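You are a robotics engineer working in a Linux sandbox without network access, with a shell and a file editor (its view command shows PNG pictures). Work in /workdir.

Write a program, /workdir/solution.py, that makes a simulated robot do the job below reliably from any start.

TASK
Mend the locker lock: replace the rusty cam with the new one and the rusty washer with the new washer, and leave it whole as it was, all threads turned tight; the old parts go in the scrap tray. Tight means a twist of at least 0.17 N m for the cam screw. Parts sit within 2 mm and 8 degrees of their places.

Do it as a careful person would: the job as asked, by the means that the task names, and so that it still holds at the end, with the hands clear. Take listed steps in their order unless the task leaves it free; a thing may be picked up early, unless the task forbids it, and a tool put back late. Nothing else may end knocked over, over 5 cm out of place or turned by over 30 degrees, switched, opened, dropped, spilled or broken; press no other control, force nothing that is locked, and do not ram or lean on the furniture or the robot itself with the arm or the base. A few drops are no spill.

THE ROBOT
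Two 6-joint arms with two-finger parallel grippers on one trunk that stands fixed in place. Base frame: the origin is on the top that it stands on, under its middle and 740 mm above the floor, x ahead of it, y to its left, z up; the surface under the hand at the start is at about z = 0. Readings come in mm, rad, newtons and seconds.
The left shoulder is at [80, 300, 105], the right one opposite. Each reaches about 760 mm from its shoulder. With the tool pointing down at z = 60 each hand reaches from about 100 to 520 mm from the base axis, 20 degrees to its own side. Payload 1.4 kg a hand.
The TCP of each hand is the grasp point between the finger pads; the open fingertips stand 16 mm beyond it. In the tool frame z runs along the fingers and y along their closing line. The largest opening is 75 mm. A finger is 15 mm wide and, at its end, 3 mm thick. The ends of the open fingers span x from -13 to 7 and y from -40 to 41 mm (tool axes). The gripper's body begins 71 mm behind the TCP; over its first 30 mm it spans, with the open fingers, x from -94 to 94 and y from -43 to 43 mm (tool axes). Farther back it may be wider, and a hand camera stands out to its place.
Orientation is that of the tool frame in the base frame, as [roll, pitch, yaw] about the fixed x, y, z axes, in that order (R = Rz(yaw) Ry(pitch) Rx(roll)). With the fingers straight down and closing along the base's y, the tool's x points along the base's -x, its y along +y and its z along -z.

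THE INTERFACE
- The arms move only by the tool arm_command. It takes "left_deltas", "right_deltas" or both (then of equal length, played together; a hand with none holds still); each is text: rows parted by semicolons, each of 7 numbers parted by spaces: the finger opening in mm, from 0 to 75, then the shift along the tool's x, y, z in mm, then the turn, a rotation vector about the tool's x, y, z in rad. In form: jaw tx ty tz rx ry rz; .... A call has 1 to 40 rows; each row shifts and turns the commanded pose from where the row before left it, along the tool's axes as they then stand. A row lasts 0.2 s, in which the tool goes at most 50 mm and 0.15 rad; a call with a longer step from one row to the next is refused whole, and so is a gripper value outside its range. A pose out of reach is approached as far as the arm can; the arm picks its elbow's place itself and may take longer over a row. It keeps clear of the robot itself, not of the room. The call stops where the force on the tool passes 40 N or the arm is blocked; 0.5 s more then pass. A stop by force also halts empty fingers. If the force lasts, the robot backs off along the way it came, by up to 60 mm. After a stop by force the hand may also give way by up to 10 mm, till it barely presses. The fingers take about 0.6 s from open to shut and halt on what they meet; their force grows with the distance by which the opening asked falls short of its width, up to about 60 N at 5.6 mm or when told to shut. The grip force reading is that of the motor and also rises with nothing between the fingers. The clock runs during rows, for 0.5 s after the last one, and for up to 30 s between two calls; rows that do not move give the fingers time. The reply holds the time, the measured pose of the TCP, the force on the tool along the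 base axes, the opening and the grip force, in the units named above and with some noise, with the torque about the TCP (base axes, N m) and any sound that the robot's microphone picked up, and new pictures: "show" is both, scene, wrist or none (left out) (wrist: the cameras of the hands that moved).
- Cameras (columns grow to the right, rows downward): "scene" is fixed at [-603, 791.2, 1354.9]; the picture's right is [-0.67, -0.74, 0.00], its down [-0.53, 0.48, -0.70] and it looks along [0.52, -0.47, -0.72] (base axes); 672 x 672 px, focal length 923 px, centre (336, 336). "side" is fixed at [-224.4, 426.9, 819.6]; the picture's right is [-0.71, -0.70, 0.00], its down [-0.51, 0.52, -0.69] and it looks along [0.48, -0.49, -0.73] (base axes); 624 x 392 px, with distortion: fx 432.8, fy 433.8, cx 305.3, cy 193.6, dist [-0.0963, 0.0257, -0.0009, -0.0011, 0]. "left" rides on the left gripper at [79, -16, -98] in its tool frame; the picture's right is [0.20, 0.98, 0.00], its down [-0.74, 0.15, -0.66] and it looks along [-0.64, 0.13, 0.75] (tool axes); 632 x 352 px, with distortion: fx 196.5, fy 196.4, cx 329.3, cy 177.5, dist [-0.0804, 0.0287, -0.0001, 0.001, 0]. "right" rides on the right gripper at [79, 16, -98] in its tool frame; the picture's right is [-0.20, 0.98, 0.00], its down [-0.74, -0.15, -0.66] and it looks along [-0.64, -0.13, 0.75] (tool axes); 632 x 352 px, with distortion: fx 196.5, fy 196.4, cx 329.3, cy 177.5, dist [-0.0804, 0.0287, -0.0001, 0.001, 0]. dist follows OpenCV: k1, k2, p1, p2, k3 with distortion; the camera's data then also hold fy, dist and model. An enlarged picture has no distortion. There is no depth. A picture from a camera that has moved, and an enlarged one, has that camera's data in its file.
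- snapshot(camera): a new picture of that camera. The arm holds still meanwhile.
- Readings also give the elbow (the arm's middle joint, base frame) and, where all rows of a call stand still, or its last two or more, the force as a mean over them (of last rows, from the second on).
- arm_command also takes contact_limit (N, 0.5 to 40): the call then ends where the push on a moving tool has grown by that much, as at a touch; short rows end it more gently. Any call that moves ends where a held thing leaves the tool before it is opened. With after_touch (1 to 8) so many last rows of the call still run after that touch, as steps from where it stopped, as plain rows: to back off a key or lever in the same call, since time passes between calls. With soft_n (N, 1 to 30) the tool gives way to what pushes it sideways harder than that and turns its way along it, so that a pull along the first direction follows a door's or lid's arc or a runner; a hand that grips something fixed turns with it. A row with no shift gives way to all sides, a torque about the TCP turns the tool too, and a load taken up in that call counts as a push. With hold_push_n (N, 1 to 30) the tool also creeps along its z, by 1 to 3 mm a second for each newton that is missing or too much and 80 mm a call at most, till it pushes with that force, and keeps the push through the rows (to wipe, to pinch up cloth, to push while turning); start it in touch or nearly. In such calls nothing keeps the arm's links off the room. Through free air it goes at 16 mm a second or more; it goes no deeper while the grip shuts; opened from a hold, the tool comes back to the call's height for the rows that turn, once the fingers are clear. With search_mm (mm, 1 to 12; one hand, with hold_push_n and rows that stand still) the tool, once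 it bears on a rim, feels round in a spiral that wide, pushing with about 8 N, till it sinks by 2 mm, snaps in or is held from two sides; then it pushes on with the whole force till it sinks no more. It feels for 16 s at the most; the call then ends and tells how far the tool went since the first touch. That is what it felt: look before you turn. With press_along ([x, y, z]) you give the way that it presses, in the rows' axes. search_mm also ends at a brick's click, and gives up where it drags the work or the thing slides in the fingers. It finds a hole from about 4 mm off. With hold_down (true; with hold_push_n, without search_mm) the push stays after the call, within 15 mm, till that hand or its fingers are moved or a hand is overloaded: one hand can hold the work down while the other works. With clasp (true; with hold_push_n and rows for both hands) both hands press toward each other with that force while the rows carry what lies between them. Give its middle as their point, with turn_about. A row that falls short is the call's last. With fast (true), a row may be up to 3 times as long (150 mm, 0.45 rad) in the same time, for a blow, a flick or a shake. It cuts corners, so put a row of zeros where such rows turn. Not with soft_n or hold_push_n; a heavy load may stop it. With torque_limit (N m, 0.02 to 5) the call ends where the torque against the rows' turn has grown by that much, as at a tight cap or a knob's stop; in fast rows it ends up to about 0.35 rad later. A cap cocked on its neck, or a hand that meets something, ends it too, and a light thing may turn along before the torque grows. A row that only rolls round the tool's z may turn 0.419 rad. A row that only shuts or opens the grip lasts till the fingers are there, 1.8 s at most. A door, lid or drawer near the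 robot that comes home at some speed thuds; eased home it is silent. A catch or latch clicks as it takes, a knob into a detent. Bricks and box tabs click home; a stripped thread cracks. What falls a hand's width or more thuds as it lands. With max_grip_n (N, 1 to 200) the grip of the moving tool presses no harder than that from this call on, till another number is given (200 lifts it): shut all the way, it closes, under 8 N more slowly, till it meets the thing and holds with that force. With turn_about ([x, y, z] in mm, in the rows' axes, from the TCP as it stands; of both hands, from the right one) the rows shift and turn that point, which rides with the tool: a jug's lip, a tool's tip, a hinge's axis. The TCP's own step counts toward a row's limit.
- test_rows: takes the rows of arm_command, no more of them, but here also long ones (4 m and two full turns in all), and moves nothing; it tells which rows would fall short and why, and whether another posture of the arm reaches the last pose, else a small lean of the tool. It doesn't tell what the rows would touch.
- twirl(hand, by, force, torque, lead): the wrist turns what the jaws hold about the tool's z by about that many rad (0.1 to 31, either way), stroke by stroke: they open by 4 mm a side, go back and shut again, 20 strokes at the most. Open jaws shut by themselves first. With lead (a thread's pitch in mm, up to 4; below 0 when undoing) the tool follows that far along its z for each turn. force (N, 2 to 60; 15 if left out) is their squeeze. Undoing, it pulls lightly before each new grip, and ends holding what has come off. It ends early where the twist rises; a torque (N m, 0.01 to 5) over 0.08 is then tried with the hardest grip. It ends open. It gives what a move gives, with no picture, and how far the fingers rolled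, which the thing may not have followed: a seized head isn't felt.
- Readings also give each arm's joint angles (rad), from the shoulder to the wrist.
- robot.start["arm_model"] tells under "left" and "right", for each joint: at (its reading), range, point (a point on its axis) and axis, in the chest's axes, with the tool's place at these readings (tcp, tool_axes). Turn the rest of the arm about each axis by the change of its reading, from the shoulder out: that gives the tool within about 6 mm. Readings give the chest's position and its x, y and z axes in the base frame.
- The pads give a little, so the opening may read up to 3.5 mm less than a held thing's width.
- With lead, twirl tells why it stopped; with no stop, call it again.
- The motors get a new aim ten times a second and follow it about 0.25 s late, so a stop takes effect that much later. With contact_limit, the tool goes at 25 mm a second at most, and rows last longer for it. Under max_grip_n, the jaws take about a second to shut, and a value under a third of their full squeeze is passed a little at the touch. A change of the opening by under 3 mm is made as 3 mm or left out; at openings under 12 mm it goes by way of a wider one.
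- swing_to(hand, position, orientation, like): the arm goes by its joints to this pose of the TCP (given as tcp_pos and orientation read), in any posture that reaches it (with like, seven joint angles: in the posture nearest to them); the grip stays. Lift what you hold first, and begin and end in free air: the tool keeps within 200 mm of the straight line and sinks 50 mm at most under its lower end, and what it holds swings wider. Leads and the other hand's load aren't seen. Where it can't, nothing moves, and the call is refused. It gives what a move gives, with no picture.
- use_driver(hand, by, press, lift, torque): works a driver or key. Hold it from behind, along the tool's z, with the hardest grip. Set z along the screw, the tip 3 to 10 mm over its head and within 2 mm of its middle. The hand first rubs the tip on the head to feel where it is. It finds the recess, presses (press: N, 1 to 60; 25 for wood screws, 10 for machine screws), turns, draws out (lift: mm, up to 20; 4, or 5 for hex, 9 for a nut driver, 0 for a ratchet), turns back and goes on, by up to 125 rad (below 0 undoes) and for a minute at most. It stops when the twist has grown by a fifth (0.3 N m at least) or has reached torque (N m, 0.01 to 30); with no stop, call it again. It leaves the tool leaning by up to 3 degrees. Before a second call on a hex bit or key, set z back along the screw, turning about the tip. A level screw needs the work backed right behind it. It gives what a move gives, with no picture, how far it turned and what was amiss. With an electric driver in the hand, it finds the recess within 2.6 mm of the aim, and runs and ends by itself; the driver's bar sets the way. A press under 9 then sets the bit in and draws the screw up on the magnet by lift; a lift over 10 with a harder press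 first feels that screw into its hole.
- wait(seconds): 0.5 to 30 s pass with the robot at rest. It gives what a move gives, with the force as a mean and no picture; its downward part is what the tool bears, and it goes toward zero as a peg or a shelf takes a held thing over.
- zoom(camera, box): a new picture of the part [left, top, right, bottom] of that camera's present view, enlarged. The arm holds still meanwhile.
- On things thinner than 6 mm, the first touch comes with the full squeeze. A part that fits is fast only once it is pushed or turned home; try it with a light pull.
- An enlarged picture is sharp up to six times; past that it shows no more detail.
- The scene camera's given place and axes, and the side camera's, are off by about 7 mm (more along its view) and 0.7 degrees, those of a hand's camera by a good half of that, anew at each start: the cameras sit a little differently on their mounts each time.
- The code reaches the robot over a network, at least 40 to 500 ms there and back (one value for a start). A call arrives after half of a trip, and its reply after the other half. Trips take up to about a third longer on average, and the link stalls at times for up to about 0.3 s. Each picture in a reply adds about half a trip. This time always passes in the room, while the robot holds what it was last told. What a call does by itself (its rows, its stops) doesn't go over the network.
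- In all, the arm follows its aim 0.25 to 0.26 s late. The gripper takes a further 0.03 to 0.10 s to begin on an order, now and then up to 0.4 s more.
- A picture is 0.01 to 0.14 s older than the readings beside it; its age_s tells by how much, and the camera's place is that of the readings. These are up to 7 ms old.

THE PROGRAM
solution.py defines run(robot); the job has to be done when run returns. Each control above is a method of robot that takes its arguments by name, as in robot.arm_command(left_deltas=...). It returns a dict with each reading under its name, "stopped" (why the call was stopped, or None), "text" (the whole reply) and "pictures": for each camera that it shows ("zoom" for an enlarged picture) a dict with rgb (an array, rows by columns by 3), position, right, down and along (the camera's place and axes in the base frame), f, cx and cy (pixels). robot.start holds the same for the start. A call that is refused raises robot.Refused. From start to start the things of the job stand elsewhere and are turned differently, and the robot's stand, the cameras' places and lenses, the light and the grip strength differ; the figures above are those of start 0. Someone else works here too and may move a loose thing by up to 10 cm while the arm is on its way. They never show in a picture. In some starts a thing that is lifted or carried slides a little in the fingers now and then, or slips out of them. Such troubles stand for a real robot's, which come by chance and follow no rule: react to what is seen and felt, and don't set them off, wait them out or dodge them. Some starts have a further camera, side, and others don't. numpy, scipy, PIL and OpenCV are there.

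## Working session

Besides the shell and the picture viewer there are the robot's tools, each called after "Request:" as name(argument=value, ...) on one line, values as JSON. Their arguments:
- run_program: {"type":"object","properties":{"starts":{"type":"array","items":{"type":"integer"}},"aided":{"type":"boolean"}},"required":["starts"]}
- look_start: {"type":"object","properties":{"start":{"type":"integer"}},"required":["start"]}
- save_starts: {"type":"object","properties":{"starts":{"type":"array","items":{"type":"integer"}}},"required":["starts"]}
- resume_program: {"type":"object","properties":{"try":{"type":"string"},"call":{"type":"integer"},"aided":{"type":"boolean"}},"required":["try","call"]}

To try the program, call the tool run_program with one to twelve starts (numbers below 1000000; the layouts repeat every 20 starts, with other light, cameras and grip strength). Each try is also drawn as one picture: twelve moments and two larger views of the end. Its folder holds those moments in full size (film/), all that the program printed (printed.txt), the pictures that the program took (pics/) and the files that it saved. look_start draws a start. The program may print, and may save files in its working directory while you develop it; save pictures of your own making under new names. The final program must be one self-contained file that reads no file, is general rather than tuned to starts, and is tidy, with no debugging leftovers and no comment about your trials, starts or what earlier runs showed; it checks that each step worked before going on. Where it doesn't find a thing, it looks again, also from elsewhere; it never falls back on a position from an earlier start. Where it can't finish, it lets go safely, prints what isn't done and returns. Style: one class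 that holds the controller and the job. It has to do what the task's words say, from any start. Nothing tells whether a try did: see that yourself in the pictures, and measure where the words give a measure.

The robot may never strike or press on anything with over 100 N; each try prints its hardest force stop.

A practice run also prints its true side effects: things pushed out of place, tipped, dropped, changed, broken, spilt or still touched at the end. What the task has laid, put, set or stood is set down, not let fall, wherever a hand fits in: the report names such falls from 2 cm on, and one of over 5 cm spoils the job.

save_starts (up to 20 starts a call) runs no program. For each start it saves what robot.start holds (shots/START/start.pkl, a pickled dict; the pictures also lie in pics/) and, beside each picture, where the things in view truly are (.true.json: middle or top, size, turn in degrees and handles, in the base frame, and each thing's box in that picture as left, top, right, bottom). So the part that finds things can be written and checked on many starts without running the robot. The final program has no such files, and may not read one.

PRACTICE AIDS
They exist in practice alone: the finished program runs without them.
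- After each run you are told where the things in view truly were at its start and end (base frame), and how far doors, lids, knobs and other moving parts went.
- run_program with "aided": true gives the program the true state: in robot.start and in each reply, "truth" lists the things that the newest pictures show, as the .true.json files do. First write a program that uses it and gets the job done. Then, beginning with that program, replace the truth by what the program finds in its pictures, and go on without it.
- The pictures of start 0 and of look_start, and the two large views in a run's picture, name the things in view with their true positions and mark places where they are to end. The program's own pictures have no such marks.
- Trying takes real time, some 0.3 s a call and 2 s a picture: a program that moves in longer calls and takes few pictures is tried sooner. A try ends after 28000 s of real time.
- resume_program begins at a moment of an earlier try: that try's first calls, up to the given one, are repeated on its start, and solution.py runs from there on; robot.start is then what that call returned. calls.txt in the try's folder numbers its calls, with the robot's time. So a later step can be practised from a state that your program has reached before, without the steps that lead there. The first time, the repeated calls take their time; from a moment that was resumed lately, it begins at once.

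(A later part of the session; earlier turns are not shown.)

```bash
cd /workdir && cat src/30_vision.py
```

```text
# --------------------------------------------------------------------------------------- vision


def camera_pose(picture):
    axes = np.c_[picture["right"], picture["down"], picture["along"]]
    return frame(Rotation.from_matrix(axes).as_matrix(), picture["position"])


def make_view(picture, pose):
    """A picture with its camera. Its screens are pixel tests for what stands in front."""
    image = cv2.GaussianBlur(picture["rgb"].astype(np.float32), (0, 0), .8)
    return Record(image=image, pose=pose, focal=picture["f"], screens=[],
                  centre=np.array([picture["cx"], picture["cy"]]))


def project(view, points):
    local = apply(inverse(view.pose), points)
    return view.centre + view.focal * local[..., :2] / np.maximum(local[..., 2:], 1)


def in_picture(view, pixels, border=3):
    return ((pixels > border) & (pixels < np.array(view.image.shape[1::-1]) - border)).all(-1)


def sample(image, pixels):
    grid = np.clip(pixels - .5, -9, 9999).astype(np.float32).reshape(len(pixels), -1, 2)
    values = cv2.remap(image, grid, None, cv2.INTER_LINEAR, borderMode=cv2.BORDER_REPLICATE)
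    return values.reshape(pixels.shape[:-1] + image.shape[2:])


def beyond(view, points, pixels):
    """How far pixels lie outside the convex outline of these points."""
    corners = project(view, points)
    hull = corners[cv2.convexHull(corners.astype(np.float32), returnPoints=False)[:, 0]]
    sides = np.roll(hull, -1, 0) - hull
    normals = sides[:, ::-1] * (1, -1) / (np.linalg.norm(sides, axis=1)[:, None] + 1e-9)
    return (pixels @ normals.T - (hull * normals).sum(1)).max(-1)


def silhouette(view, points, grow=2.5):
    """A test for whether pixels are covered by the convex body of these points."""
    return lambda pixels: beyond(view, points, pixels) < grow


def plate_screen(view, pose, outline):
    """A test for whether pixels are covered by a plate with a square hole."""
    body = silhouette(view, apply(pose, prism(outline, 0, -3)))
    top, bottom = (silhouette(view, apply(pose, prism(HOLE, z)), -2.5) for z in (0, -3))
    return lambda pixels: body(pixels) & ~(top(pixels) & bottom(pixels))


def facing(rows, eye):
    """Which edges aren't hidden beneath their own wall from an eye in the shape's frame."""
    sight = eye - rows[:, :3]
    sight /= np.linalg.norm(sight, axis=1)[:, None]
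    return (rows[:, 6] == 0) | (rows[:, 4] * sight[:, 0] - rows[:, 3] * sight[:, 1] > .12)


def shown_edges(view, shape, pose):
    """The edges of a shape that the camera can see."""
    rows = shape.edges
    shown = facing(rows, apply(inverse(pose), view.pose[:3, 3]))
    pixels = project(view, apply(pose, rows[:, :3]))
    for solid in getattr(shape, "solids", ()):
        below = rows[:, 2] < solid[:, 2].min() + .01
        shown &= ~(below & silhouette(view, apply(pose, solid), -.5)(pixels))
    return rows[shown & unscreened(view, pixels)]


def find_edges(view, points, directions, reach):
    """For each edge point: its normal in the picture, the way to the picture's edge, and a weight."""
    pixels = project(view, points)
    along = project(view, points + directions * .1) - pixels
    along /= np.linalg.norm(along, axis=1)[:, None] + 1e-9
    normals = along[:, ::-1] * (1, -1)
    steps = np.arange(-int(2 * reach) - 4, int(2 * reach) + 5) / 2
    grid = (pixels[:, None, None] + steps[:, None, None] * normals[:, None, None]
            + np.array([-1.5, 0, 1.5])[:, None] * along[:, None, None])
    profile = sample(view.image, grid).mean(2)
    slope = np.linalg.norm(profile[:, 4:] - profile[:, :-4], axis=2)
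    slope *= 5 / np.sqrt(profile.mean((1, 2)) + 10)[:, None]
    steps, middle = steps[3:-3], slope[:, 1:-1]
    peaks = (middle >= slope[:, :-2]) & (middle >= slope[:, 2:])
    best = (peaks * middle / (middle + 6) * np.exp(-(steps / reach) ** 2)).argmax(1)
    each = np.arange(len(best))
    a, b, c = (slope[each, best + k] for k in range(3))
    offsets = steps[best] + np.clip((a - c) / np.minimum(a - 2 * b + c, -1e-6), -2, 2) / 4
    return normals, offsets, peaks[each, best] * b ** 2 / (b ** 2 + 9)


def fit(view, shape, pose, slack=(8, 8, 8, 6, 6, 8), reach=1.8):
    """Pull a shape's edges onto the picture's. The slack (mm, degrees) ties it to the first pose."""
    prior, stiffness = pose, np.diag(1 / np.r_[slack[:3], np.radians(slack[3:])] ** 2)
    scale = view.focal / np.linalg.norm(pose[:3, 3] - view.pose[:3, 3])
    for span in np.geomspace(max(3, reach * scale), 2.5, 9):
        rows = shown_edges(view, shape, pose)
        if len(rows) < 8:
            return Record(pose=pose, score=0., share=0.)
        points = apply(pose, rows[:, :3])
        normals, offsets, weights = find_edges(view, points, rows[:, 3:6] @ pose[:3, :3].T, span)
        local = apply(inverse(view.pose), points)
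        pull = np.c_[normals, -(normals * local[:, :2]).sum(1) / local[:, 2]] * view.focal / local[:, 2:]
        pull = pull @ view.pose[:3, :3].T @ pose[:3, :3]
        jacobian = np.c_[pull, np.cross(rows[:, :3], pull)]
        back, step = inverse(pose) @ prior, np.zeros(6)
        for width in np.array([.6, .4, .3, .25]) * span:
            trust = weights / (1 + ((offsets - jacobian @ step) / width) ** 2) ** 2 / max(1, span / 3) ** 2
            step = np.linalg.solve(jacobian.T @ (jacobian * trust[:, None]) + stiffness,
                                   jacobian.T @ (trust * offsets)
                                   + stiffness @ np.r_[back[:3, 3], rotvec(back)])
        pose = pose @ frame(rotation(step[3:]), step[:3])
    agreement = weights * np.exp(-.5 * (offsets - jacobian @ step) ** 2)
    return Record(pose=pose, score=agreement.mean(), share=len(rows) / len(shape.edges))


def tint(rgb):
    """How much redder than green and how much greener than blue, whatever the brightness."""
    logs = np.log(rgb + 12)
    return logs[..., :2] - logs[..., 1:]


def likeness(rgb, colour):
    """From 0 to 1, how well pixels agree with a colour: its tint and the spread of that."""
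    return np.exp(-.5 * (((tint(rgb) - colour[:2]) / colour[2:]) ** 2).sum(-1) ** 2).astype(np.float32)


def unscreened(view, pixels):
    seen = in_picture(view, pixels)
    for screen in view.screens:
        seen &= ~screen(pixels)
    return seen


def edge_maps(view, plane, scale, cells, colour):
    """The picture laid onto a plane: how strong its edges are in eight directions, then its colour."""
    native = view.focal / np.linalg.norm(plane[:3, 3] - view.pose[:3, 3])
    image = cv2.GaussianBlur(view.image, (0, 0), max(.3, .5 * native / scale))
    axis = np.arange(-cells, cells + 1) / scale
    pixels = project(view, apply(plane, np.dstack([*np.meshgrid(axis, axis), np.zeros((len(axis),) * 2)])))
    seen, top = unscreened(view, pixels), cv2.GaussianBlur(sample(image, pixels), (0, 0), .8)
    dx, dy = (cv2.Sobel(np.log(top + 12), cv2.CV_32F, k, 1 - k) / 8 for k in (1, 0))
    slopes = [np.linalg.norm(dx * float(np.cos(a)) + dy * float(np.sin(a)), axis=2)
              for a in np.arange(8) * np.pi / 8]
    slopes = [np.maximum(slopes[k] - .7 * slopes[k - 4], 0) for k in range(8)]
    maps = [np.where(seen, slope / (slope + .05), np.float32(.2)) for slope in slopes]
    return maps + [np.where(seen, likeness(top, colour), np.float32(.4))] if colour else maps


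def candidates(view, shape, colour, around, radius, yaws=(0,), heights=(0,), tilts=((0, 0),)):
    """Scores and poses, best first, where a shape shows in planes near that of a given pose."""
    scale = min(44 / shape.size, 1.2 * view.focal / np.linalg.norm(around[:3, 3] - view.pose[:3, 3]))
    rows = shape.edges[(shape.edges[:, 6] == 0) | (radius < 100)]
    rows = rows[::max(1, len(rows) // 100)]
    pad = int((np.linalg.norm(rows[:, :2], axis=1) + 2 * np.abs(rows[:, 2])).max() * scale) + 2
    free, found = int(radius * scale), []

    def gather(maps, points, layers):
        cells = np.clip(np.round(points * scale), -pad, pad).astype(int) + pad
        return sum(maps[k][y:y + 2 * free + 1, x:x + 2 * free + 1]
                   for (x, y), k in zip(cells, layers)) / len(cells)

    for height, tilt in product(heights, tilts):
        plane = around @ shift(z=height) @ spin(*tilt)
        maps = edge_maps(view, plane, scale, free + pad, colour)
        eye = apply(inverse(plane), view.pose[:3, 3])
        for yaw in yaws:
            shown = rows[facing(rows, apply(spin(z=-yaw), eye))]
            ends = apply(spin(z=yaw), [shown[:, :3], shown[:, :3] + shown[:, 3:6]]) - eye
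            points, ahead = eye[:2] - ends[..., :2] * eye[2] / ends[..., 2:]
            across = np.arctan2(*(ahead - points).T[::-1]) * 8 / np.pi + 4
            score = gather(maps, points, np.round(across).astype(int) % 8)
            if colour:
                score *= .25 + gather(maps, shape.face @ spin(z=yaw)[:2, :2].T, [8] * len(shape.face))
            y, x = np.unravel_index(score.argmax(), score.shape)
            found.append((score[y, x], plane @ shift((x - free) / scale, (y - free) / scale) @ spin(z=yaw)))
    return sorted(found, key=lambda each: -each[0])


def measure(view, shape, starts, colour=None, least=.55, **options):
    """The best fit of a shape from several first poses, or None if the shape isn't there."""
    best = max((fit(view, shape, pose, **options) for pose in starts), key=lambda each: each.score)
    if best.score < least or best.share < .25:
        return None
    if colour:
        pixels = project(view, apply(best.pose, prism(shape.face, 0)))
        rgb = sample(view.image, pixels)[unscreened(view, pixels)]
        glare = np.clip((rgb[:, 1] - 170) / 50, 0, 1) * (shape.size < 50)
        if len(rgb) == 0 or np.maximum(likeness(rgb, colour), glare).mean() < .35:
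            return None
    return best.pose


def search(view, shape, guess, radius, colour=None, yaws=(-6, 0, 6), heights=(-5, 0, 5), tilts=((0, 0),),
           **options):
    """The pose of a shape within a radius of a guess, or None."""
    starts = [pose for _, pose in candidates(view, shape, colour, guess, radius, yaws, heights, tilts)[:5]]
    return measure(view, shape, [guess] + starts, colour, reach=shape.size / 18, **options)


def search_red(view, shape, guess):
    """The level pose near a guess in which a shape best covers what is red in the picture, or None."""
    pixels = np.mgrid[4:view.image.shape[1]:10, 4:view.image.shape[0]:10].reshape(2, -1).T.astype(float)
    pixels = pixels[unscreened(view, pixels)]
    red = np.clip((tint(sample(view.image, pixels))[:, 0] - .5) / .25, 0, 1)

    def placed(change):
        return guess @ shift(*change[:3]) @ spin(z=change[3])

    def cover(change):
        return .5 - .5 * np.tanh(beyond(view, apply(placed(change), shape.hull), pixels) / 10)

    def misfit(change):
        return np.r_[(cover(change) - red) * (1 + red) / 2, change / (60, 60, 12, 180)]

    best = min((least_squares(misfit, [0, 0, 0, yaw], max_nfev=20) for yaw in (-45, 0, 45, 90)),
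               key=lambda each: each.cost).x
    shared, either = np.minimum(cover(best), red).sum(), np.maximum(cover(best), red).sum()
    return placed(best) if shared > max(40, either / 2) else None
```

```bash
cd /workdir && cat src/50_controller.py src/60_sight.py
```

```text
# ------------------------------------------------------------------------------------ the robot

JOINTS = [0, 1, 3, 4, 5, 6]
DEAD_BAND = np.array([8, 25, 17, 19, 19, 13]) * 1e-3  # rad that a joint may rest off its command
BREAKAWAY = np.array([[10, 30, 20, 19, 18, 12], [10, 22, 20, 19, 18, 12]]) * 1e-3
JOINT_SETS = np.array(list(product([0, 1], repeat=6))[1:], float)
FINGERTIPS, SCREW_TIP = shift(z=16), shift(z=-10)
TRAVEL_HEIGHT, FREE_AHEAD, FOOT_ROOM = 130, 370, 200
HOVER = 30  # height over a grip from which it is looked at
GRIP_DEPTH = 3  # how far the fingertips reach below a plate's top face
HEAD_GRIP = 1.7  # height of the fingertips over the underside of the screw's flange
HEAD_HOLD = shift(z=HEAD_GRIP) @ reaching(0)
ON_SPINDLE = 2.8  # height of a plate that lies on the spindle's end
SNUG, TIGHT = .1, (.22, .2, .18)  # N m; the lower twists are for fingers that slip at the higher
RUN_UP = 45  # degrees of free turn, which a stop on torque needs to tell the joints' friction
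AIMS = [(0, 0), (0, -.5), (0, .5), (.7, 0), (-.7, 0), (0, -1), (0, 1)]  # tried around a hole's middle
LEANING = [(0, 0), *arc(15)[:-1:8], *arc(28)[:-1:4]]  # tilts at which a loose plate is looked for
LEANS, STEEP_LEANS = (0, 5, 10, 15, 20, 25, 30, -10), (37, 44)
PARKING_COST, HOPELESS, RELAY_COST = 12, 80, 100
OLD_PARTS, NEW_PARTS = ("rusty cam", "rusty washer"), ("new washer", "new cam")
SPOTS = {"tray": list(product((-20, 0, 20), (-10, 0, 10), (-26,))), "board": [(-43, -18, 0), (43, -18, 0)]}
STROKE = 105  # degrees that the hand turns to either side of the arm's direction
VIEWPOINTS = [(200, 190, 10), (300, 200, 0), (240, 110, 60),  # x, y and heading toward the middle
              (300, 330, -20), (170, 100, 30), (340, 80, 30), (230, 300, 90), (200, 380, -30)]


class Unfinished(Exception):
    """A step that could not be done."""


class LockRepair:
    def __init__(self, robot):
        self.robot = robot
        self.left, self.right = self.hands = [self.make_hand(name) for name in ("left", "right")]
        self.read(robot.start)
        for hand in self.hands:
            hand.aim, hand.command = hand.joints, hand.pose
            hand.stated_mount = inverse(hand.pose) @ camera_pose(robot.start["pictures"][hand.name])
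            hand.mount = hand.stated_mount
        self.places, self.ring, self.laid, self.failed = {}, {}, [], []
        self.screw_parked = False

    # -- kinematics

    def make_hand(self, name):
        start = self.robot.start
        model, picture = start["arm_model"][name], start["pictures"][name]
        chest = np.array(start["chest position"])
        axes = np.array(model["axis"])[JOINTS]
        tool = Rotation.from_matrix(np.array(model["tool_axes"]).T).as_matrix()
        return Record(
            name=name, side=1 if name == "left" else -1, jaw=75, held=None, lock=None,
            rest=np.array(model["at"])[JOINTS], limits=np.array(model["range"])[JOINTS] + (.015, -.015),
            points=np.array(model["point"])[JOINTS] + chest,
            axes=axes / np.linalg.norm(axes, axis=1)[:, None],
            tool=frame(tool, model["tcp"] + chest), breakaway=BREAKAWAY.copy(),
            focal=picture["f"], centre=np.array([picture["cx"], picture["cy"]]),
            size=np.array(picture["rgb"].shape[1::-1]))

    @staticmethod
    def forward(hand, joints):
        """The tool's pose and Jacobian at these joint angles."""
        pose, axes, points = np.eye(4), [], []
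        for axis, point, angle in zip(hand.axes, hand.points, joints - hand.rest):
            axes.append(pose[:3, :3] @ axis)
            points.append(apply(pose, point))
            turn = rotation(axis * angle)
            pose = pose @ frame(turn, point - turn @ point)
        pose = pose @ hand.tool
        return pose, np.vstack([np.cross(axes, pose[:3, 3] - points).T, np.transpose(axes)])

    @staticmethod
    def miss(pose, goal):
        return np.r_[goal[:3, 3] - pose[:3, 3], rotvec(goal @ inverse(pose))]

    def approach(self, hand, goal, joints):
        """The joint angles near these that come closest to a pose, and by how many mm they miss it."""
        low, high = hand.limits.T
        weight = np.array([1, 1, 1, 200, 200, 200])
        for _ in range(16):
            pose, jacobian = self.forward(hand, joints)
            error, jacobian = self.miss(pose, goal) * weight, jacobian * weight[:, None]
            if np.abs(error).max() < .002:
                break
            pull = jacobian.T @ error
            jacobian *= np.where(pull < 0, joints > low, joints < high)
            damping = np.eye(6) * (1 + np.linalg.norm(error))
            step = np.linalg.solve(jacobian.T @ jacobian + damping, jacobian.T @ error)
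            joints = np.clip(joints + step * .3 / max(.3, np.abs(step).max()), low, high)
        return joints, np.linalg.norm(error)

    def posture(self, hand, goal, margin=.04):
        """Joint angles for a pose, and whether they reach it with a margin to their limits."""
        bearing = self.bearing(hand, goal[:3, 3])
        base, roll = np.radians([bearing, wrap(yaw_of(goal) + 180 - bearing)]) * np.sign(hand.axes[[0, 5], 2])
        joints, missed = self.approach(hand, goal, np.array([base, .4, 1.5, 1.1, np.pi / 2, roll]))
        return joints, missed < .1 and np.abs(joints[:, None] - hand.limits).min() > margin

    @staticmethod
    def bearing(hand, point):
        x, y = point[:2] - hand.points[0, :2]
        return np.degrees(np.arctan2(y, x))

    # -- motion

    def read(self, reply):
        for hand in self.hands:
            turn = Rotation.from_euler("xyz", reply[hand.name + "_orientation"]).as_matrix()
            hand.pose = frame(turn, reply[hand.name + "_tcp_pos"])
            coarse = np.array(reply[hand.name + "_joint angles"])[JOINTS]
            hand.joints = self.approach(hand, hand.pose, coarse)[0]
            hand.width = reply[hand.name + "_gripper_width"]
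        return reply

    def aim_here(self):
        """Command the poses that the hands have, since a stop leaves both commands at unknown places."""
        for hand in self.hands:
            hand.aim, hand.command = hand.joints, hand.pose
            angles = Rotation.from_matrix(hand.pose[:3, :3]).as_euler("xyz")
            with suppress(self.robot.Refused):
                self.read(self.robot.swing_to(hand=hand.name, position=hand.pose[:3, 3].tolist(),
                                              orientation=angles.tolist(),
                                              like=np.insert(hand.joints, 2, 0).tolist()))

    def stations(self, hand, start, end):
        """The fewest tool poses between two sets of joint angles such that each step fits a row."""
        count = int(np.abs(end - start).max() / .145) + 1
        while True:
            poses = [self.forward(hand, joints)[0] for joints in np.linspace(start, end, count + 1)]
            steps = [self.miss(a, b) for a, b in zip(poses, poses[1:])]
            if all(np.linalg.norm(s[:3]) < 30 and np.linalg.norm(s[3:]) < .145 for s in steps):
                return poses[1:]
            count += 1

    @staticmethod
    def row(hand, pose):
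        """The row that takes the command to a pose, rounded as the robot does, so no error adds up."""
        step = inverse(hand.command) @ pose
        move, turn = step[:3, 3].round(1), np.radians(np.degrees(rotvec(step)).round(2))
        hand.command = hand.command @ frame(rotation(turn), move)
        return " ".join(f"{x:.6f}" for x in (hand.jaw, *move, *turn))

    def play(self, hand, path, jaw=None, **limits):
        """Run through joint angles, a row or more for each. Tells why it was stopped, if it was."""
        if jaw is not None:
            hand.jaw = jaw
        rows = []
        for joints in np.clip(path, *hand.limits.T):
            rows += [self.row(hand, pose) for pose in self.stations(hand, hand.aim, joints)]
            hand.aim = joints
        for first in range(0, len(rows), 40):
            limits[hand.name + "_deltas"] = ";".join(rows[first:first + 40])
            reply = self.read(self.robot.arm_command(**limits))
            if reply["stopped"] or "out of reach" in reply["text"]:
                self.aim_here()
                return reply["stopped"] or "out of reach"
        return None

    def line(self, hand, goal, step=20, start=None):
        """Joint angles along the straight way to a pose, or as close to it as the arm gets."""
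        joints = hand.aim if start is None else start
        pose, path = self.forward(hand, joints)[0], []
        whole = self.miss(pose, goal)
        count = int(max(np.linalg.norm(whole[:3]) / step, np.linalg.norm(whole[3:]) / .14)) + 1
        for k in range(1, count + 1):
            joints = self.approach(hand, blend(pose, goal, k / count), joints)[0]
            path.append(joints)
        return path

    @staticmethod
    def shake(joints):
        """A dying shake about these joint angles, which leaves friction nothing to hold."""
        swing = DEAD_BAND * [1, 1, -1, 1, 1, 1]
        sizes = np.linspace(1.5, .9, 8) * np.resize([1, -1], 8)
        return [joints + swing * size for size in np.repeat(sizes, 2)] + [joints]

    def glide(self, hand, goal, **options):
        path = self.line(hand, goal)
        return self.play(hand, path + self.shake(path[-1]), **options)

    def overhead(self, hand, pose):
        """Joint angles at travel height over a pose, off the robot's feet and within the arm's reach."""
        pose = shift(z=max(0, TRAVEL_HEIGHT - pose[2, 3])) @ pose
        for away in self.from_feet(hand, pose):
            pose = shift(*away * (FOOT_ROOM / np.linalg.norm(away) - 1)) @ pose
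        inward = spin(z=self.bearing(hand, pose[:3, 3]))[:3, 0] * -1
        for back in range(0, 70, 10):
            joints, reached = self.posture(hand, shift(*inward * back) @ pose)
            if reached:
                break
        return joints

    @staticmethod
    def from_feet(hand, pose):
        """The ways to a pose from the arm's own foot and from the mast, where these are close."""
        ways = [pose[:2, 3] - foot for foot in (hand.points[0, :2], 0)]
        return [way for way in ways if np.linalg.norm(way) < FOOT_ROOM]

    def way_up(self, hand):
        return self.line(hand, self.forward(hand, self.overhead(hand, hand.command))[0])

    def crossing(self, hand, start, end):
        """Joint angles for a swing between two postures, drawn back from the leaflet behind the door."""
        limit = max(FREE_AHEAD, *(self.forward(hand, joints)[0][0, 3] for joints in (start, end)))
        path = []
        for joints in np.linspace(start, end, int(np.abs(end - start).max() / .13) + 2)[1:]:
            pose = self.forward(hand, joints)[0]
            path.append(self.approach(hand, shift(min(0, limit - pose[0, 3])) @ pose, joints)[0])
        return path

    def travel(self, hand, goal, **options):
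        """Go up, across and down to a pose."""
        for _ in range(2):
            if np.linalg.norm((hand.pose - hand.command)[:3, 3]) > 30:
                self.aim_here()
            path = self.way_up(hand)
            path += self.crossing(hand, path[-1], self.overhead(hand, goal))
            path += self.line(hand, goal, start=path[-1])
            if np.linalg.norm((self.forward(hand, path[-1])[0] - goal)[:3, 3]) > 40:
                break
            if not self.play(hand, path, **options) or np.linalg.norm((hand.pose - goal)[:3, 3]) < 15:
                return
        raise Unfinished(f"the {hand.name} hand's way is blocked")

    def rise(self, hand, height):
        self.play(hand, self.line(hand, shift(z=height) @ hand.pose, step=6, start=hand.joints))

    def trim(self, hand, goal, tolerance, tries=12, learn=True, point=FINGERTIPS):
        """Nudge single joints past their friction until a point of the tool is within mm and degrees.

        Tells whether it has come near.
        """
        weight = 1 / np.r_[tolerance[:3], np.radians([tolerance[3]] * 3)]
        while True:
            error = self.miss(hand.pose @ point, goal @ point)
            if tries <= 0 or (np.abs(error * weight) < (1, 1, 1, 2, 2, 2)).all():
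                return np.linalg.norm(error[:3]) < 3.5
            jacobian = self.forward(hand, hand.joints)[1]
            jacobian[:3] += np.cross(jacobian[3:].T, hand.pose[:3, :3] @ point[:3, 3]).T
            stopped = self.nudge(hand, self.best_nudge(jacobian * weight[:, None], error * weight), learn)
            tries -= 3 if stopped else 1

    @staticmethod
    def best_nudge(jacobian, error):
        """The joint steps that promise the least error, given that each step scatters."""
        effect = (jacobian ** 2).sum(0)
        choices = []
        for used in JOINT_SETS:
            part = jacobian * used
            step = np.linalg.solve(part.T @ part + np.diag(effect * .04), part.T @ error)
            scatter = effect @ (used * .0005 ** 2 + .04 * step ** 2)
            choices.append((((error - part @ step) ** 2).sum() + scatter, step))
        step = min(choices, key=lambda choice: choice[0])[1]
        return step * min(1, .03 / np.abs(step).max())

    def nudge(self, hand, step, learn=True):
        before, entry = hand.joints, ((step > 0).astype(int), np.arange(6))
        size = np.abs(step)
        kick = np.sign(step) * (hand.breakaway[entry] + np.minimum(size / .7, size + .003))
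        stopped = self.play(hand, [before + kick, before + kick, before + step])
        if learn and not stopped:
            short = (size - (hand.joints - before) * np.sign(step)) * (size > 0) * (size < .008)
            hand.breakaway[entry] += np.clip(.5 * short, -.003, .002)
            hand.breakaway = np.clip(hand.breakaway, .4 * BREAKAWAY, 1.6 * BREAKAWAY)
        return stopped

    def set_jaw(self, hand, opening, **options):
        self.play(hand, [hand.aim], jaw=opening, **options)

    def let_go(self, hand, opening):
        """Take the push off the hand, open it and lift it away."""
        self.play(hand, [hand.joints])
        self.set_jaw(hand, opening)
        hand.held = None
        self.rise(hand, HOVER)

    def park(self, hand):
        self.travel(hand, shift(360, 400 * hand.side, 115) @ reaching(15 * hand.side))

    # -- sight

    def look(self, hand, point=None, span=56):
        """A picture from a hand's camera: all of its view, or so many mm around a point."""
        half, middle = hand.size / 2, hand.size / 2
        if point is not None:
            local = apply(inverse(hand.pose @ hand.mount), point)
            depth = max(local[2], 30)
            half = half * np.clip(span * hand.focal / depth / hand.size[1], 1 / 6, 1)
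            middle = np.clip(hand.centre + hand.focal * local[:2] / depth, half, hand.size - half)
        box = [int(round(x)) for x in (*(middle - half), *(middle + half))]
        picture = self.robot.zoom(camera=hand.name, box=box)["pictures"]["zoom"]
        hand.pose = camera_pose(picture) @ inverse(hand.stated_mount)
        view = make_view(picture, hand.pose @ hand.mount)
        view.screens = [silhouette(view, apply(hand.pose, solid), 4) for solid in finger_solids(hand.width)]
        return view

    def calibrate(self, hand):
        """Find out where the camera truly sits on the hand, from where it sees the fingertips."""
        for x, y, heading in VIEWPOINTS:
            self.travel(hand, self.viewpoint(hand, x, y, heading), jaw=60)
            self.read(self.robot.wait(seconds=.5))
            at_rest = hand.pose
            view = self.look(hand, apply(hand.pose, (3, 0, 8)), 55)
            hand.stated_mount = inverse(at_rest) @ hand.pose @ hand.stated_mount
            view.screens, tips = [], hand.pose @ shift(z=16)
            seen = search(view, fingertips(hand.width), tips, 20, yaws=(0,), heights=range(-9, 10, 3),
                          least=.64, slack=(9, 9, 9, .05, .05, .05))
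            if seen is not None:
                hand.mount = shift(*-(inverse(tips) @ seen)[:3, 3]) @ hand.mount
                return
        raise Unfinished(f"the {hand.name} camera doesn't show its fingers")

    @staticmethod
    def viewpoint(hand, x, y, heading):
        return shift(x, y * hand.side, 140) @ reaching(-heading * hand.side)

    def spot(self, hand, names):
        """Search a hand's whole view for things and note where they are. Gives those not found."""
        wide = self.look(hand)
        return [name for name in names if not self.spot_one(hand, wide, name)]

    def spot_one(self, hand, wide, name):
        shape, colour, heights = THINGS[name]
        ground, tried = shift(*apply(hand.pose, (-20, 0, 0))[:2]), []
        for score, guess in candidates(wide, shape, colour, ground, 230, range(0, shape.period, 12), heights):
            if score < .38 or len(tried) == 2:
                break
            if all(np.linalg.norm(guess[:2, 3] - other) > 30 for other in tried):
                tried.append(guess[:2, 3])
                if self.locate(hand, name, guess, 14 + shape.size / 5) is not None:
                    return True
        return False

    def locate(self, hand, name, guess, radius):
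        """Measure a thing near a guess and note where it is; None if it isn't there. It may lean."""
        shape, colour, heights = THINGS[name]
        if len(heights) == 1:
            guess = shift(z=heights[0] - guess[2, 3]) @ level(guess)
        view = self.look(hand, apply(guess, (*shape.face.mean(0), 0)), 1.25 * shape.size + 1.6 * radius)
        yaws = range(0, shape.period, 10) if radius > 10 else (-6, 0, 6)
        span, overlook = min(radius / 2, 12), apply(inverse(guess), view.pose[:3, 3])[2]
        steps = np.linspace(-span, span, 3 + 2 * int(9 * span / max(overlook, 30)))
        pose = None
        if name in MOUNTED and self.on_lock(guess):
            pose = search(view, MOUNTED[name], guess, radius, colour, yaws, steps)
        if pose is None:
            pose = search_red(view, shape, guess) if colour is RED else search(
                view, shape, guess, radius, colour, yaws, steps)
        if pose is None and radius > 10 and len(heights) > 1:
            pose = search(view, shape, level(guess), radius, colour, yaws, (-8, 4), LEANING)
        if pose is None or not -25 < pose[2, 3] < 90:
            return None
        turn = yaw_of(inverse(guess) @ pose)
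        self.places[name] = pose @ spin(z=wrap(turn, shape.period) - turn)
        return self.places[name]

    def on_lock(self, pose):
        return np.linalg.norm((pose - self.places["lock"])[:3, 3]) < 25

    def survey(self, names, first):
        """Look from one place after another until all these things are found."""
        for viewpoints in (VIEWPOINTS[:3], VIEWPOINTS[3:]):
            for hand in (first, self.other(first)):
                self.make_room(hand)
                for viewpoint in viewpoints:
                    with suppress(Unfinished):
                        self.travel(hand, self.viewpoint(hand, *viewpoint))
                    names = self.spot(hand, names)
                    if not names:
                        return
        raise Unfinished("not found: " + ", ".join(names))

    def find(self, hand, name):
        """Look for a thing anew: where it was, all round the hand, and then from other places."""
        self.play(hand, self.way_up(hand))
        if self.locate(hand, name, self.places[name], 30) is None and self.spot(hand, [name]):
            self.survey([name], hand)

    def other(self, hand):
        return self.left if hand is self.right else self.right

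    def make_room(self, hand):
        other = self.other(hand)
        if other.pose[1, 3] * other.side < 280:
            self.park(other)
```

```bash
cd /workdir && cat src/70_screw.py
```

```text
    # -- turning the screw

    def see_base(self, shape, guess, radius, screw_height=None):
        """The pose of the lock's cam or of the block, by a close look of the right hand, and the picture."""
        for wider in (0, 15, 30):
            middle = apply(guess, (9 * (shape is STACK), 0, 0))
            view = self.look(self.right, middle, 44 + 1.6 * (radius + wider))
            if screw_height is not None:
                view.screens.append(silhouette(view, apply(guess @ shift(z=screw_height), SCREW.head)))
            pose = search(view, shape, guess, radius + wider)
            if pose is not None:
                return pose, view
        return None, view

    @staticmethod
    def over(thing, heading, height):
        """The tool pose that has the fingertips at a height over a thing."""
        return thing @ shift(z=height) @ reaching(heading - yaw_of(thing))

    def map_lock(self):
        """Measure the lock all along a stroke, as the readings' error changes with the wrist's turn."""
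        hand, lock = self.right, level(self.places["lock"])
        headings = self.bearing(hand, lock[:3, 3]) + np.linspace(STROKE, -STROKE, 5)
        self.make_room(hand)
        self.travel(hand, self.over(lock, headings[0], 50), jaw=50)
        lock = self.see_base(STACK, lock, 40)[0]
        for heading in headings:
            if lock is not None:
                self.play(hand, self.orbit(lambda _: lock, heading, 22))
                lock = self.ring[heading] = self.see_base(STACK, lock, 12)[0]
        if lock is None:
            raise Unfinished("the lock isn't to be seen from close by")
        self.places["lock"] = hand.lock = self.ring[headings[2]]

    def lock_at(self, heading):
        headings = sorted(self.ring)
        share = np.interp(heading, headings, range(len(headings)))
        index = min(int(share), len(headings) - 2)
        return blend(self.ring[headings[index]], self.ring[headings[index + 1]], share - index)

    def heading(self, hand, pose):
        """Which way a tool pose faces, within half a turn of the arm's own direction."""
        bearing = self.bearing(hand, pose[:3, 3])
        return bearing + wrap(yaw_of(pose) + 180 - bearing)

    def orbit(self, lock_at, heading, height):
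        """The right hand's way round the lock's axis to a heading, at a height over the cam."""
        hand = self.right
        first = self.heading(hand, hand.command)
        path = self.line(hand, self.over(lock_at(first), first, height))
        for between in np.linspace(first, heading, int(abs(heading - first) / 7.5) + 2)[1:]:
            path += self.line(hand, self.over(lock_at(between), between, height), start=path[-1])
        return path

    def twist(self, turn, pull=0, step=7.5, **limits):
        """Turn the gripped screw by so many degrees (undoing if above 0), aiming mm above its thread.

        Tells how far the hand turned, how far it rose beyond the thread's lead, and if the twist stopped it.
        """
        hand = self.right
        first = self.heading(hand, hand.pose)
        grip = inverse(self.lock_at(first)) @ hand.pose

        def threaded(angle):
            return self.lock_at(first + angle) @ shift(z=PITCH * angle / 360) @ spin(z=angle) @ grip

        path = [hand.aim]
        for angle in np.linspace(0, turn, int(abs(turn) / step) + 2)[1:]:
            path += self.line(hand, shift(z=pull) @ threaded(angle), start=path[-1])
        stopped = self.play(hand, path[1:], **limits)
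        turned = self.heading(hand, hand.pose) - first
        return Record(turned=turned, rise=(hand.pose - threaded(turned))[2, 3],
                      resisted="torque" in (stopped or "") and hand.width > 7)

    def see_screw(self, shape, guess, height):
        """The pose of the screw that stands in the lock or the block, or None, and its height there."""
        base, view = self.see_base(shape, guess, 5, height)
        if base is None:
            return None, height
        view.screens.pop()
        if shape is STACK:
            starts, play = [base @ shift(z=max(height + more, 0)) for more in (0, -.8, .8, -1.6, 1.6)], .15
        else:
            starts, play = [base @ shift(*aside) for aside in [(0, 0), *arc(.7)[:-1:8], *arc(1.4)[:-1:6]]], .7
        screw = measure(view, SCREW, starts, least=.4, slack=(play, play, .15 / play, .1, .1, .1), reach=.5)
        return screw, (height if screw is None else (inverse(base) @ screw)[2, 3])

    def pinch_head(self, screw, heading):
        """Shut the right hand on the head of a standing screw. Tells whether it has it."""
        hand = self.right
        if not self.trim(hand, self.over(screw, heading, HEAD_GRIP), (1.2, 1.2, .55, 2.5)):
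            return False
        self.set_jaw(hand, 0)
        if 7.5 < hand.width < 11:
            return True
        self.set_jaw(hand, 24)
        return False

    def grip_screw(self, heading, height):
        """Take the head of the screw that stands in the lock. Gives the screw's height."""
        for _ in range(5):
            self.play(self.right, self.orbit(self.lock_at, heading, height + 10), jaw=24)
            screw, height = self.see_screw(STACK, self.lock_at(heading), height)
            if screw is not None and self.pinch_head(screw, heading):
                return height
        raise Unfinished("the screw's head can't be gripped")

    def unscrew(self):
        """Undo the screw stroke by stroke under a light pull, until it comes away in the fingers."""
        hand, height = self.right, 0
        for _ in range(30):
            height = self.grip_screw(min(self.ring), height)
            stroke = self.twist(2 * STROKE, pull=14)
            if stroke.rise > 4 and hand.width > 7:
                hand.held = Record(name="screw", width=11, pose=inverse(HEAD_HOLD))
                return
            if hand.width > 7:
                self.twist(-15, pull=8)
                height += PITCH * (stroke.turned - 15) / 360
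            self.set_jaw(hand, 24)
        raise Unfinished("the screw doesn't come out")

    def screw_in(self, height):
        """Turn the screw in stroke by stroke until it bears on the cam, and then tighten it."""
        for _ in range(20):
            run_up = RUN_UP * (height < .6)
            height = self.grip_screw(max(self.ring) - run_up, height)
            if run_up:
                self.twist(run_up)
            stroke = self.twist(-2 * STROKE, pull=-2, torque_limit=SNUG)
            self.set_jaw(self.right, 24)
            if (stroke.resisted and height < 1.2 or height < -.2) and self.tighten():
                return
            height = max(0, height + PITCH * (stroke.turned + run_up) / 360)
        raise Unfinished("the screw doesn't get tight")

    def tighten(self):
        """Turn the screw slowly onto its seat. Tells whether it withstood the twist that is asked for."""
        for torque in TIGHT:
            self.grip_screw(np.median(list(self.ring)), 0)
            back = self.twist(RUN_UP).turned
            stroke = self.twist(-RUN_UP - 28, pull=-3, step=2, torque_limit=torque)
            self.set_jaw(self.right, 24)
            if stroke.resisted and back + stroke.turned < 12:
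                return True
        return False

    # -- carrying the screw

    def see_held_screw(self, also=None):
        """Measure the held screw anew. Gives its pose, None if it is gone, and the picture."""
        hand = self.right
        middle = apply(hand.pose @ hand.held.pose, (0, 0, -5))
        view = self.look(hand, middle, 40) if also is None else self.look(hand, (middle + also) / 2, 52)
        if hand.width < 6:
            return None, view
        starts = [hand.pose @ inverse(HEAD_HOLD) @ shift(x, 0, 2.5) @ spin(y=tilt) @ shift(z=-2.5)
                  for x in np.arange(-2.8, 3, .7) for tilt in (0, -9, 9, -18, 18)]
        screw = measure(view, LOOSE_SCREW, starts, least=.5, slack=(1, 1, .2, 1, 4, .01), reach=.5)
        if screw is not None:
            hand.held.pose = inverse(hand.pose) @ screw
            view.screens.append(silhouette(view, apply(screw, SCREW.hull), 4))
        return screw, view

    def see_hole(self, shape, guess, radius):
        """Measure the held screw and the thing with the hole beneath it. Gives the latter, or None."""
        screw, view = self.see_held_screw(guess[:3, 3])
        if screw is None:
            return None
        return search(view, shape, guess, radius, yaws=(-4, 0, 4), heights=(-radius / 3, 0, radius / 3),
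                      least=.5, slack=(4, 4, 3, 1, 1, 2))

    def follow_hole(self, shape, guess):
        """Measure the thing with the hole again, while the screw is close over it."""
        hand = self.right
        view = self.look(hand, guess[:3, 3], 52)
        view.screens.append(silhouette(view, apply(hand.pose @ hand.held.pose, SCREW.hull), 8))
        seen = search(view, shape, guess, 4, yaws=(0,), heights=(-1.5, 0, 1.5), least=.5,
                      slack=(3, 3, 2, .7, .7, 1.5))
        return guess if seen is None or np.linalg.norm((seen - guess)[:3, 3]) > 4.5 else seen

    def over_hole(self, hole, heading, height):
        """The tool pose that holds the screw upright with its tip at a height over a hole."""
        tip = hole @ shift(z=height) @ spin(z=heading - yaw_of(hole))
        return self.holding_at(self.right, tip @ inverse(SCREW_TIP))

    def lower_screw(self, shape, hole, heading):
        """Steer the held screw's tip into a hole by sight. Tells whether it is in."""
        hand = self.right
        for height, radius in ((20, 12), (9, 6)):
            self.glide(hand, self.over_hole(hole, heading, height))
            hole = self.see_hole(shape, hole, radius)
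            if hole is None:
                return False
        tip = hand.held.pose @ SCREW_TIP
        self.trim(hand, self.over_hole(hole, heading, 3), (.8, .8, 1, 3), 3, point=tip)
        for aim in AIMS:
            presses, before = 0, np.inf
            for _ in range(12):
                if not self.holds(hand):
                    return False
                hole = self.follow_hole(shape, hole)
                target = hole @ spin(z=heading - yaw_of(hole)) @ shift(*aim)
                *aside, height = (inverse(target) @ hand.pose @ tip)[:3, 3]
                aside = np.linalg.norm(aside)
                if height < -2.1 and aside < 2.5:
                    return True
                if presses > 2 and height > -.6:
                    break
                presses += bool(presses or height < -.6 or (aside < .55 and height < 2.2))
                hover = np.clip(height + .5, 1.2, 2.1) if aside > max(.55, .75 * before) else 1.2
                goal, before = self.over_hole(target, heading, height - 1.5 if presses else hover), aside
                self.trim(hand, goal, (.25, .25, .6, 4), 1, height > 2, tip)
        return False

    def start_thread(self):
        """Put the held screw in the spindle and turn it until it withstands a pull."""
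        hand, heading = self.right, max(self.ring)
        self.make_room(hand)
        for _ in range(6):
            self.travel(hand, self.over_hole(self.lock_at(heading), heading, 40))
            if self.lower_screw(OPEN_LOCK, self.lock_at(heading), heading):
                self.twist(-2 * STROKE, pull=-9)
                self.play(hand, [hand.joints])
                before = hand.pose
                self.rise(hand, 14)
                if (hand.pose - before)[2, 3] < 5 or hand.width < 6:
                    self.let_go(hand, 24)
                    return
            self.rise(hand, 20)
            if hand.width < 6:
                raise Unfinished("the screw has left the fingers")
        raise Unfinished("the screw's thread doesn't catch")

    def plan_block(self):
        """The right hand's best heading at the spares board's block, or None if it is out of reach."""
        hand, block = self.right, level(self.places["board"] @ shift(*BLOCK_AT, 12))
        obstacles = self.obstacles(hand, "screw")
        poses = {heading: self.over(block, heading, HEAD_GRIP)
                 for heading in self.bearing(hand, block[:3, 3]) + np.arange(-105, 106, 15)}
        for heading in sorted(poses, key=lambda each: self.awkwardness(hand, poses[each], 24, obstacles)):
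            if self.within_reach(hand, poses[heading], 8):
                return heading
        return None

    def go_to_block(self):
        """Bring the right hand over the block, wherever it now is. Gives its pose and the heading."""
        hand = self.right
        for _ in range(4):
            heading, known = self.plan_block(), self.places["board"]
            if heading is None:
                break
            self.make_room(hand)
            self.travel(hand, self.over(level(known @ shift(*BLOCK_AT, 12)), heading, 70))
            board = self.locate(hand, "board", known, 40)
            if board is None:
                self.find(hand, "board")
            elif np.linalg.norm((board - known)[:2, 3]) < 20:
                return board @ shift(*BLOCK_AT, 12), heading
        raise Unfinished("the block for the screw can't be reached")

    def park_screw(self):
        """Stand the screw in the block, which frees the right hand."""
        hand = self.right
        for _ in range(4):
            if self.lower_screw(BLOCK, *self.go_to_block()):
                before = hand.pose
                self.play(hand, self.line(hand, shift(z=-17) @ before, step=3, start=hand.joints))
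                if (before - hand.pose)[2, 3] > 4:
                    self.let_go(hand, 24)
                    self.screw_parked = True
                    return
            self.rise(hand, 20)
            if hand.width < 6:
                raise Unfinished("the screw has left the fingers")
        raise Unfinished("the screw doesn't go into the block")

    def unpark_screw(self):
        hand = self.right
        for _ in range(5):
            screw, heading = self.go_to_block()
            self.glide(hand, self.over(screw, heading, 32), jaw=24)
            for height in (20, 9):
                if screw is not None:
                    self.trim(hand, self.over(screw, heading, height), (1.5, 1.5, 1.5, 2), 5)
                    screw = self.see_screw(BLOCK, screw, 0)[0]
            if screw is not None and self.pinch_head(screw, heading):
                hand.held = Record(name="screw", width=11, pose=inverse(HEAD_HOLD))
                self.rise(hand, HOVER)
                if hand.width > 6:
                    self.screw_parked = False
                    return
                self.let_go(hand, 24)
        raise Unfinished("the screw can't be taken from the block")
```

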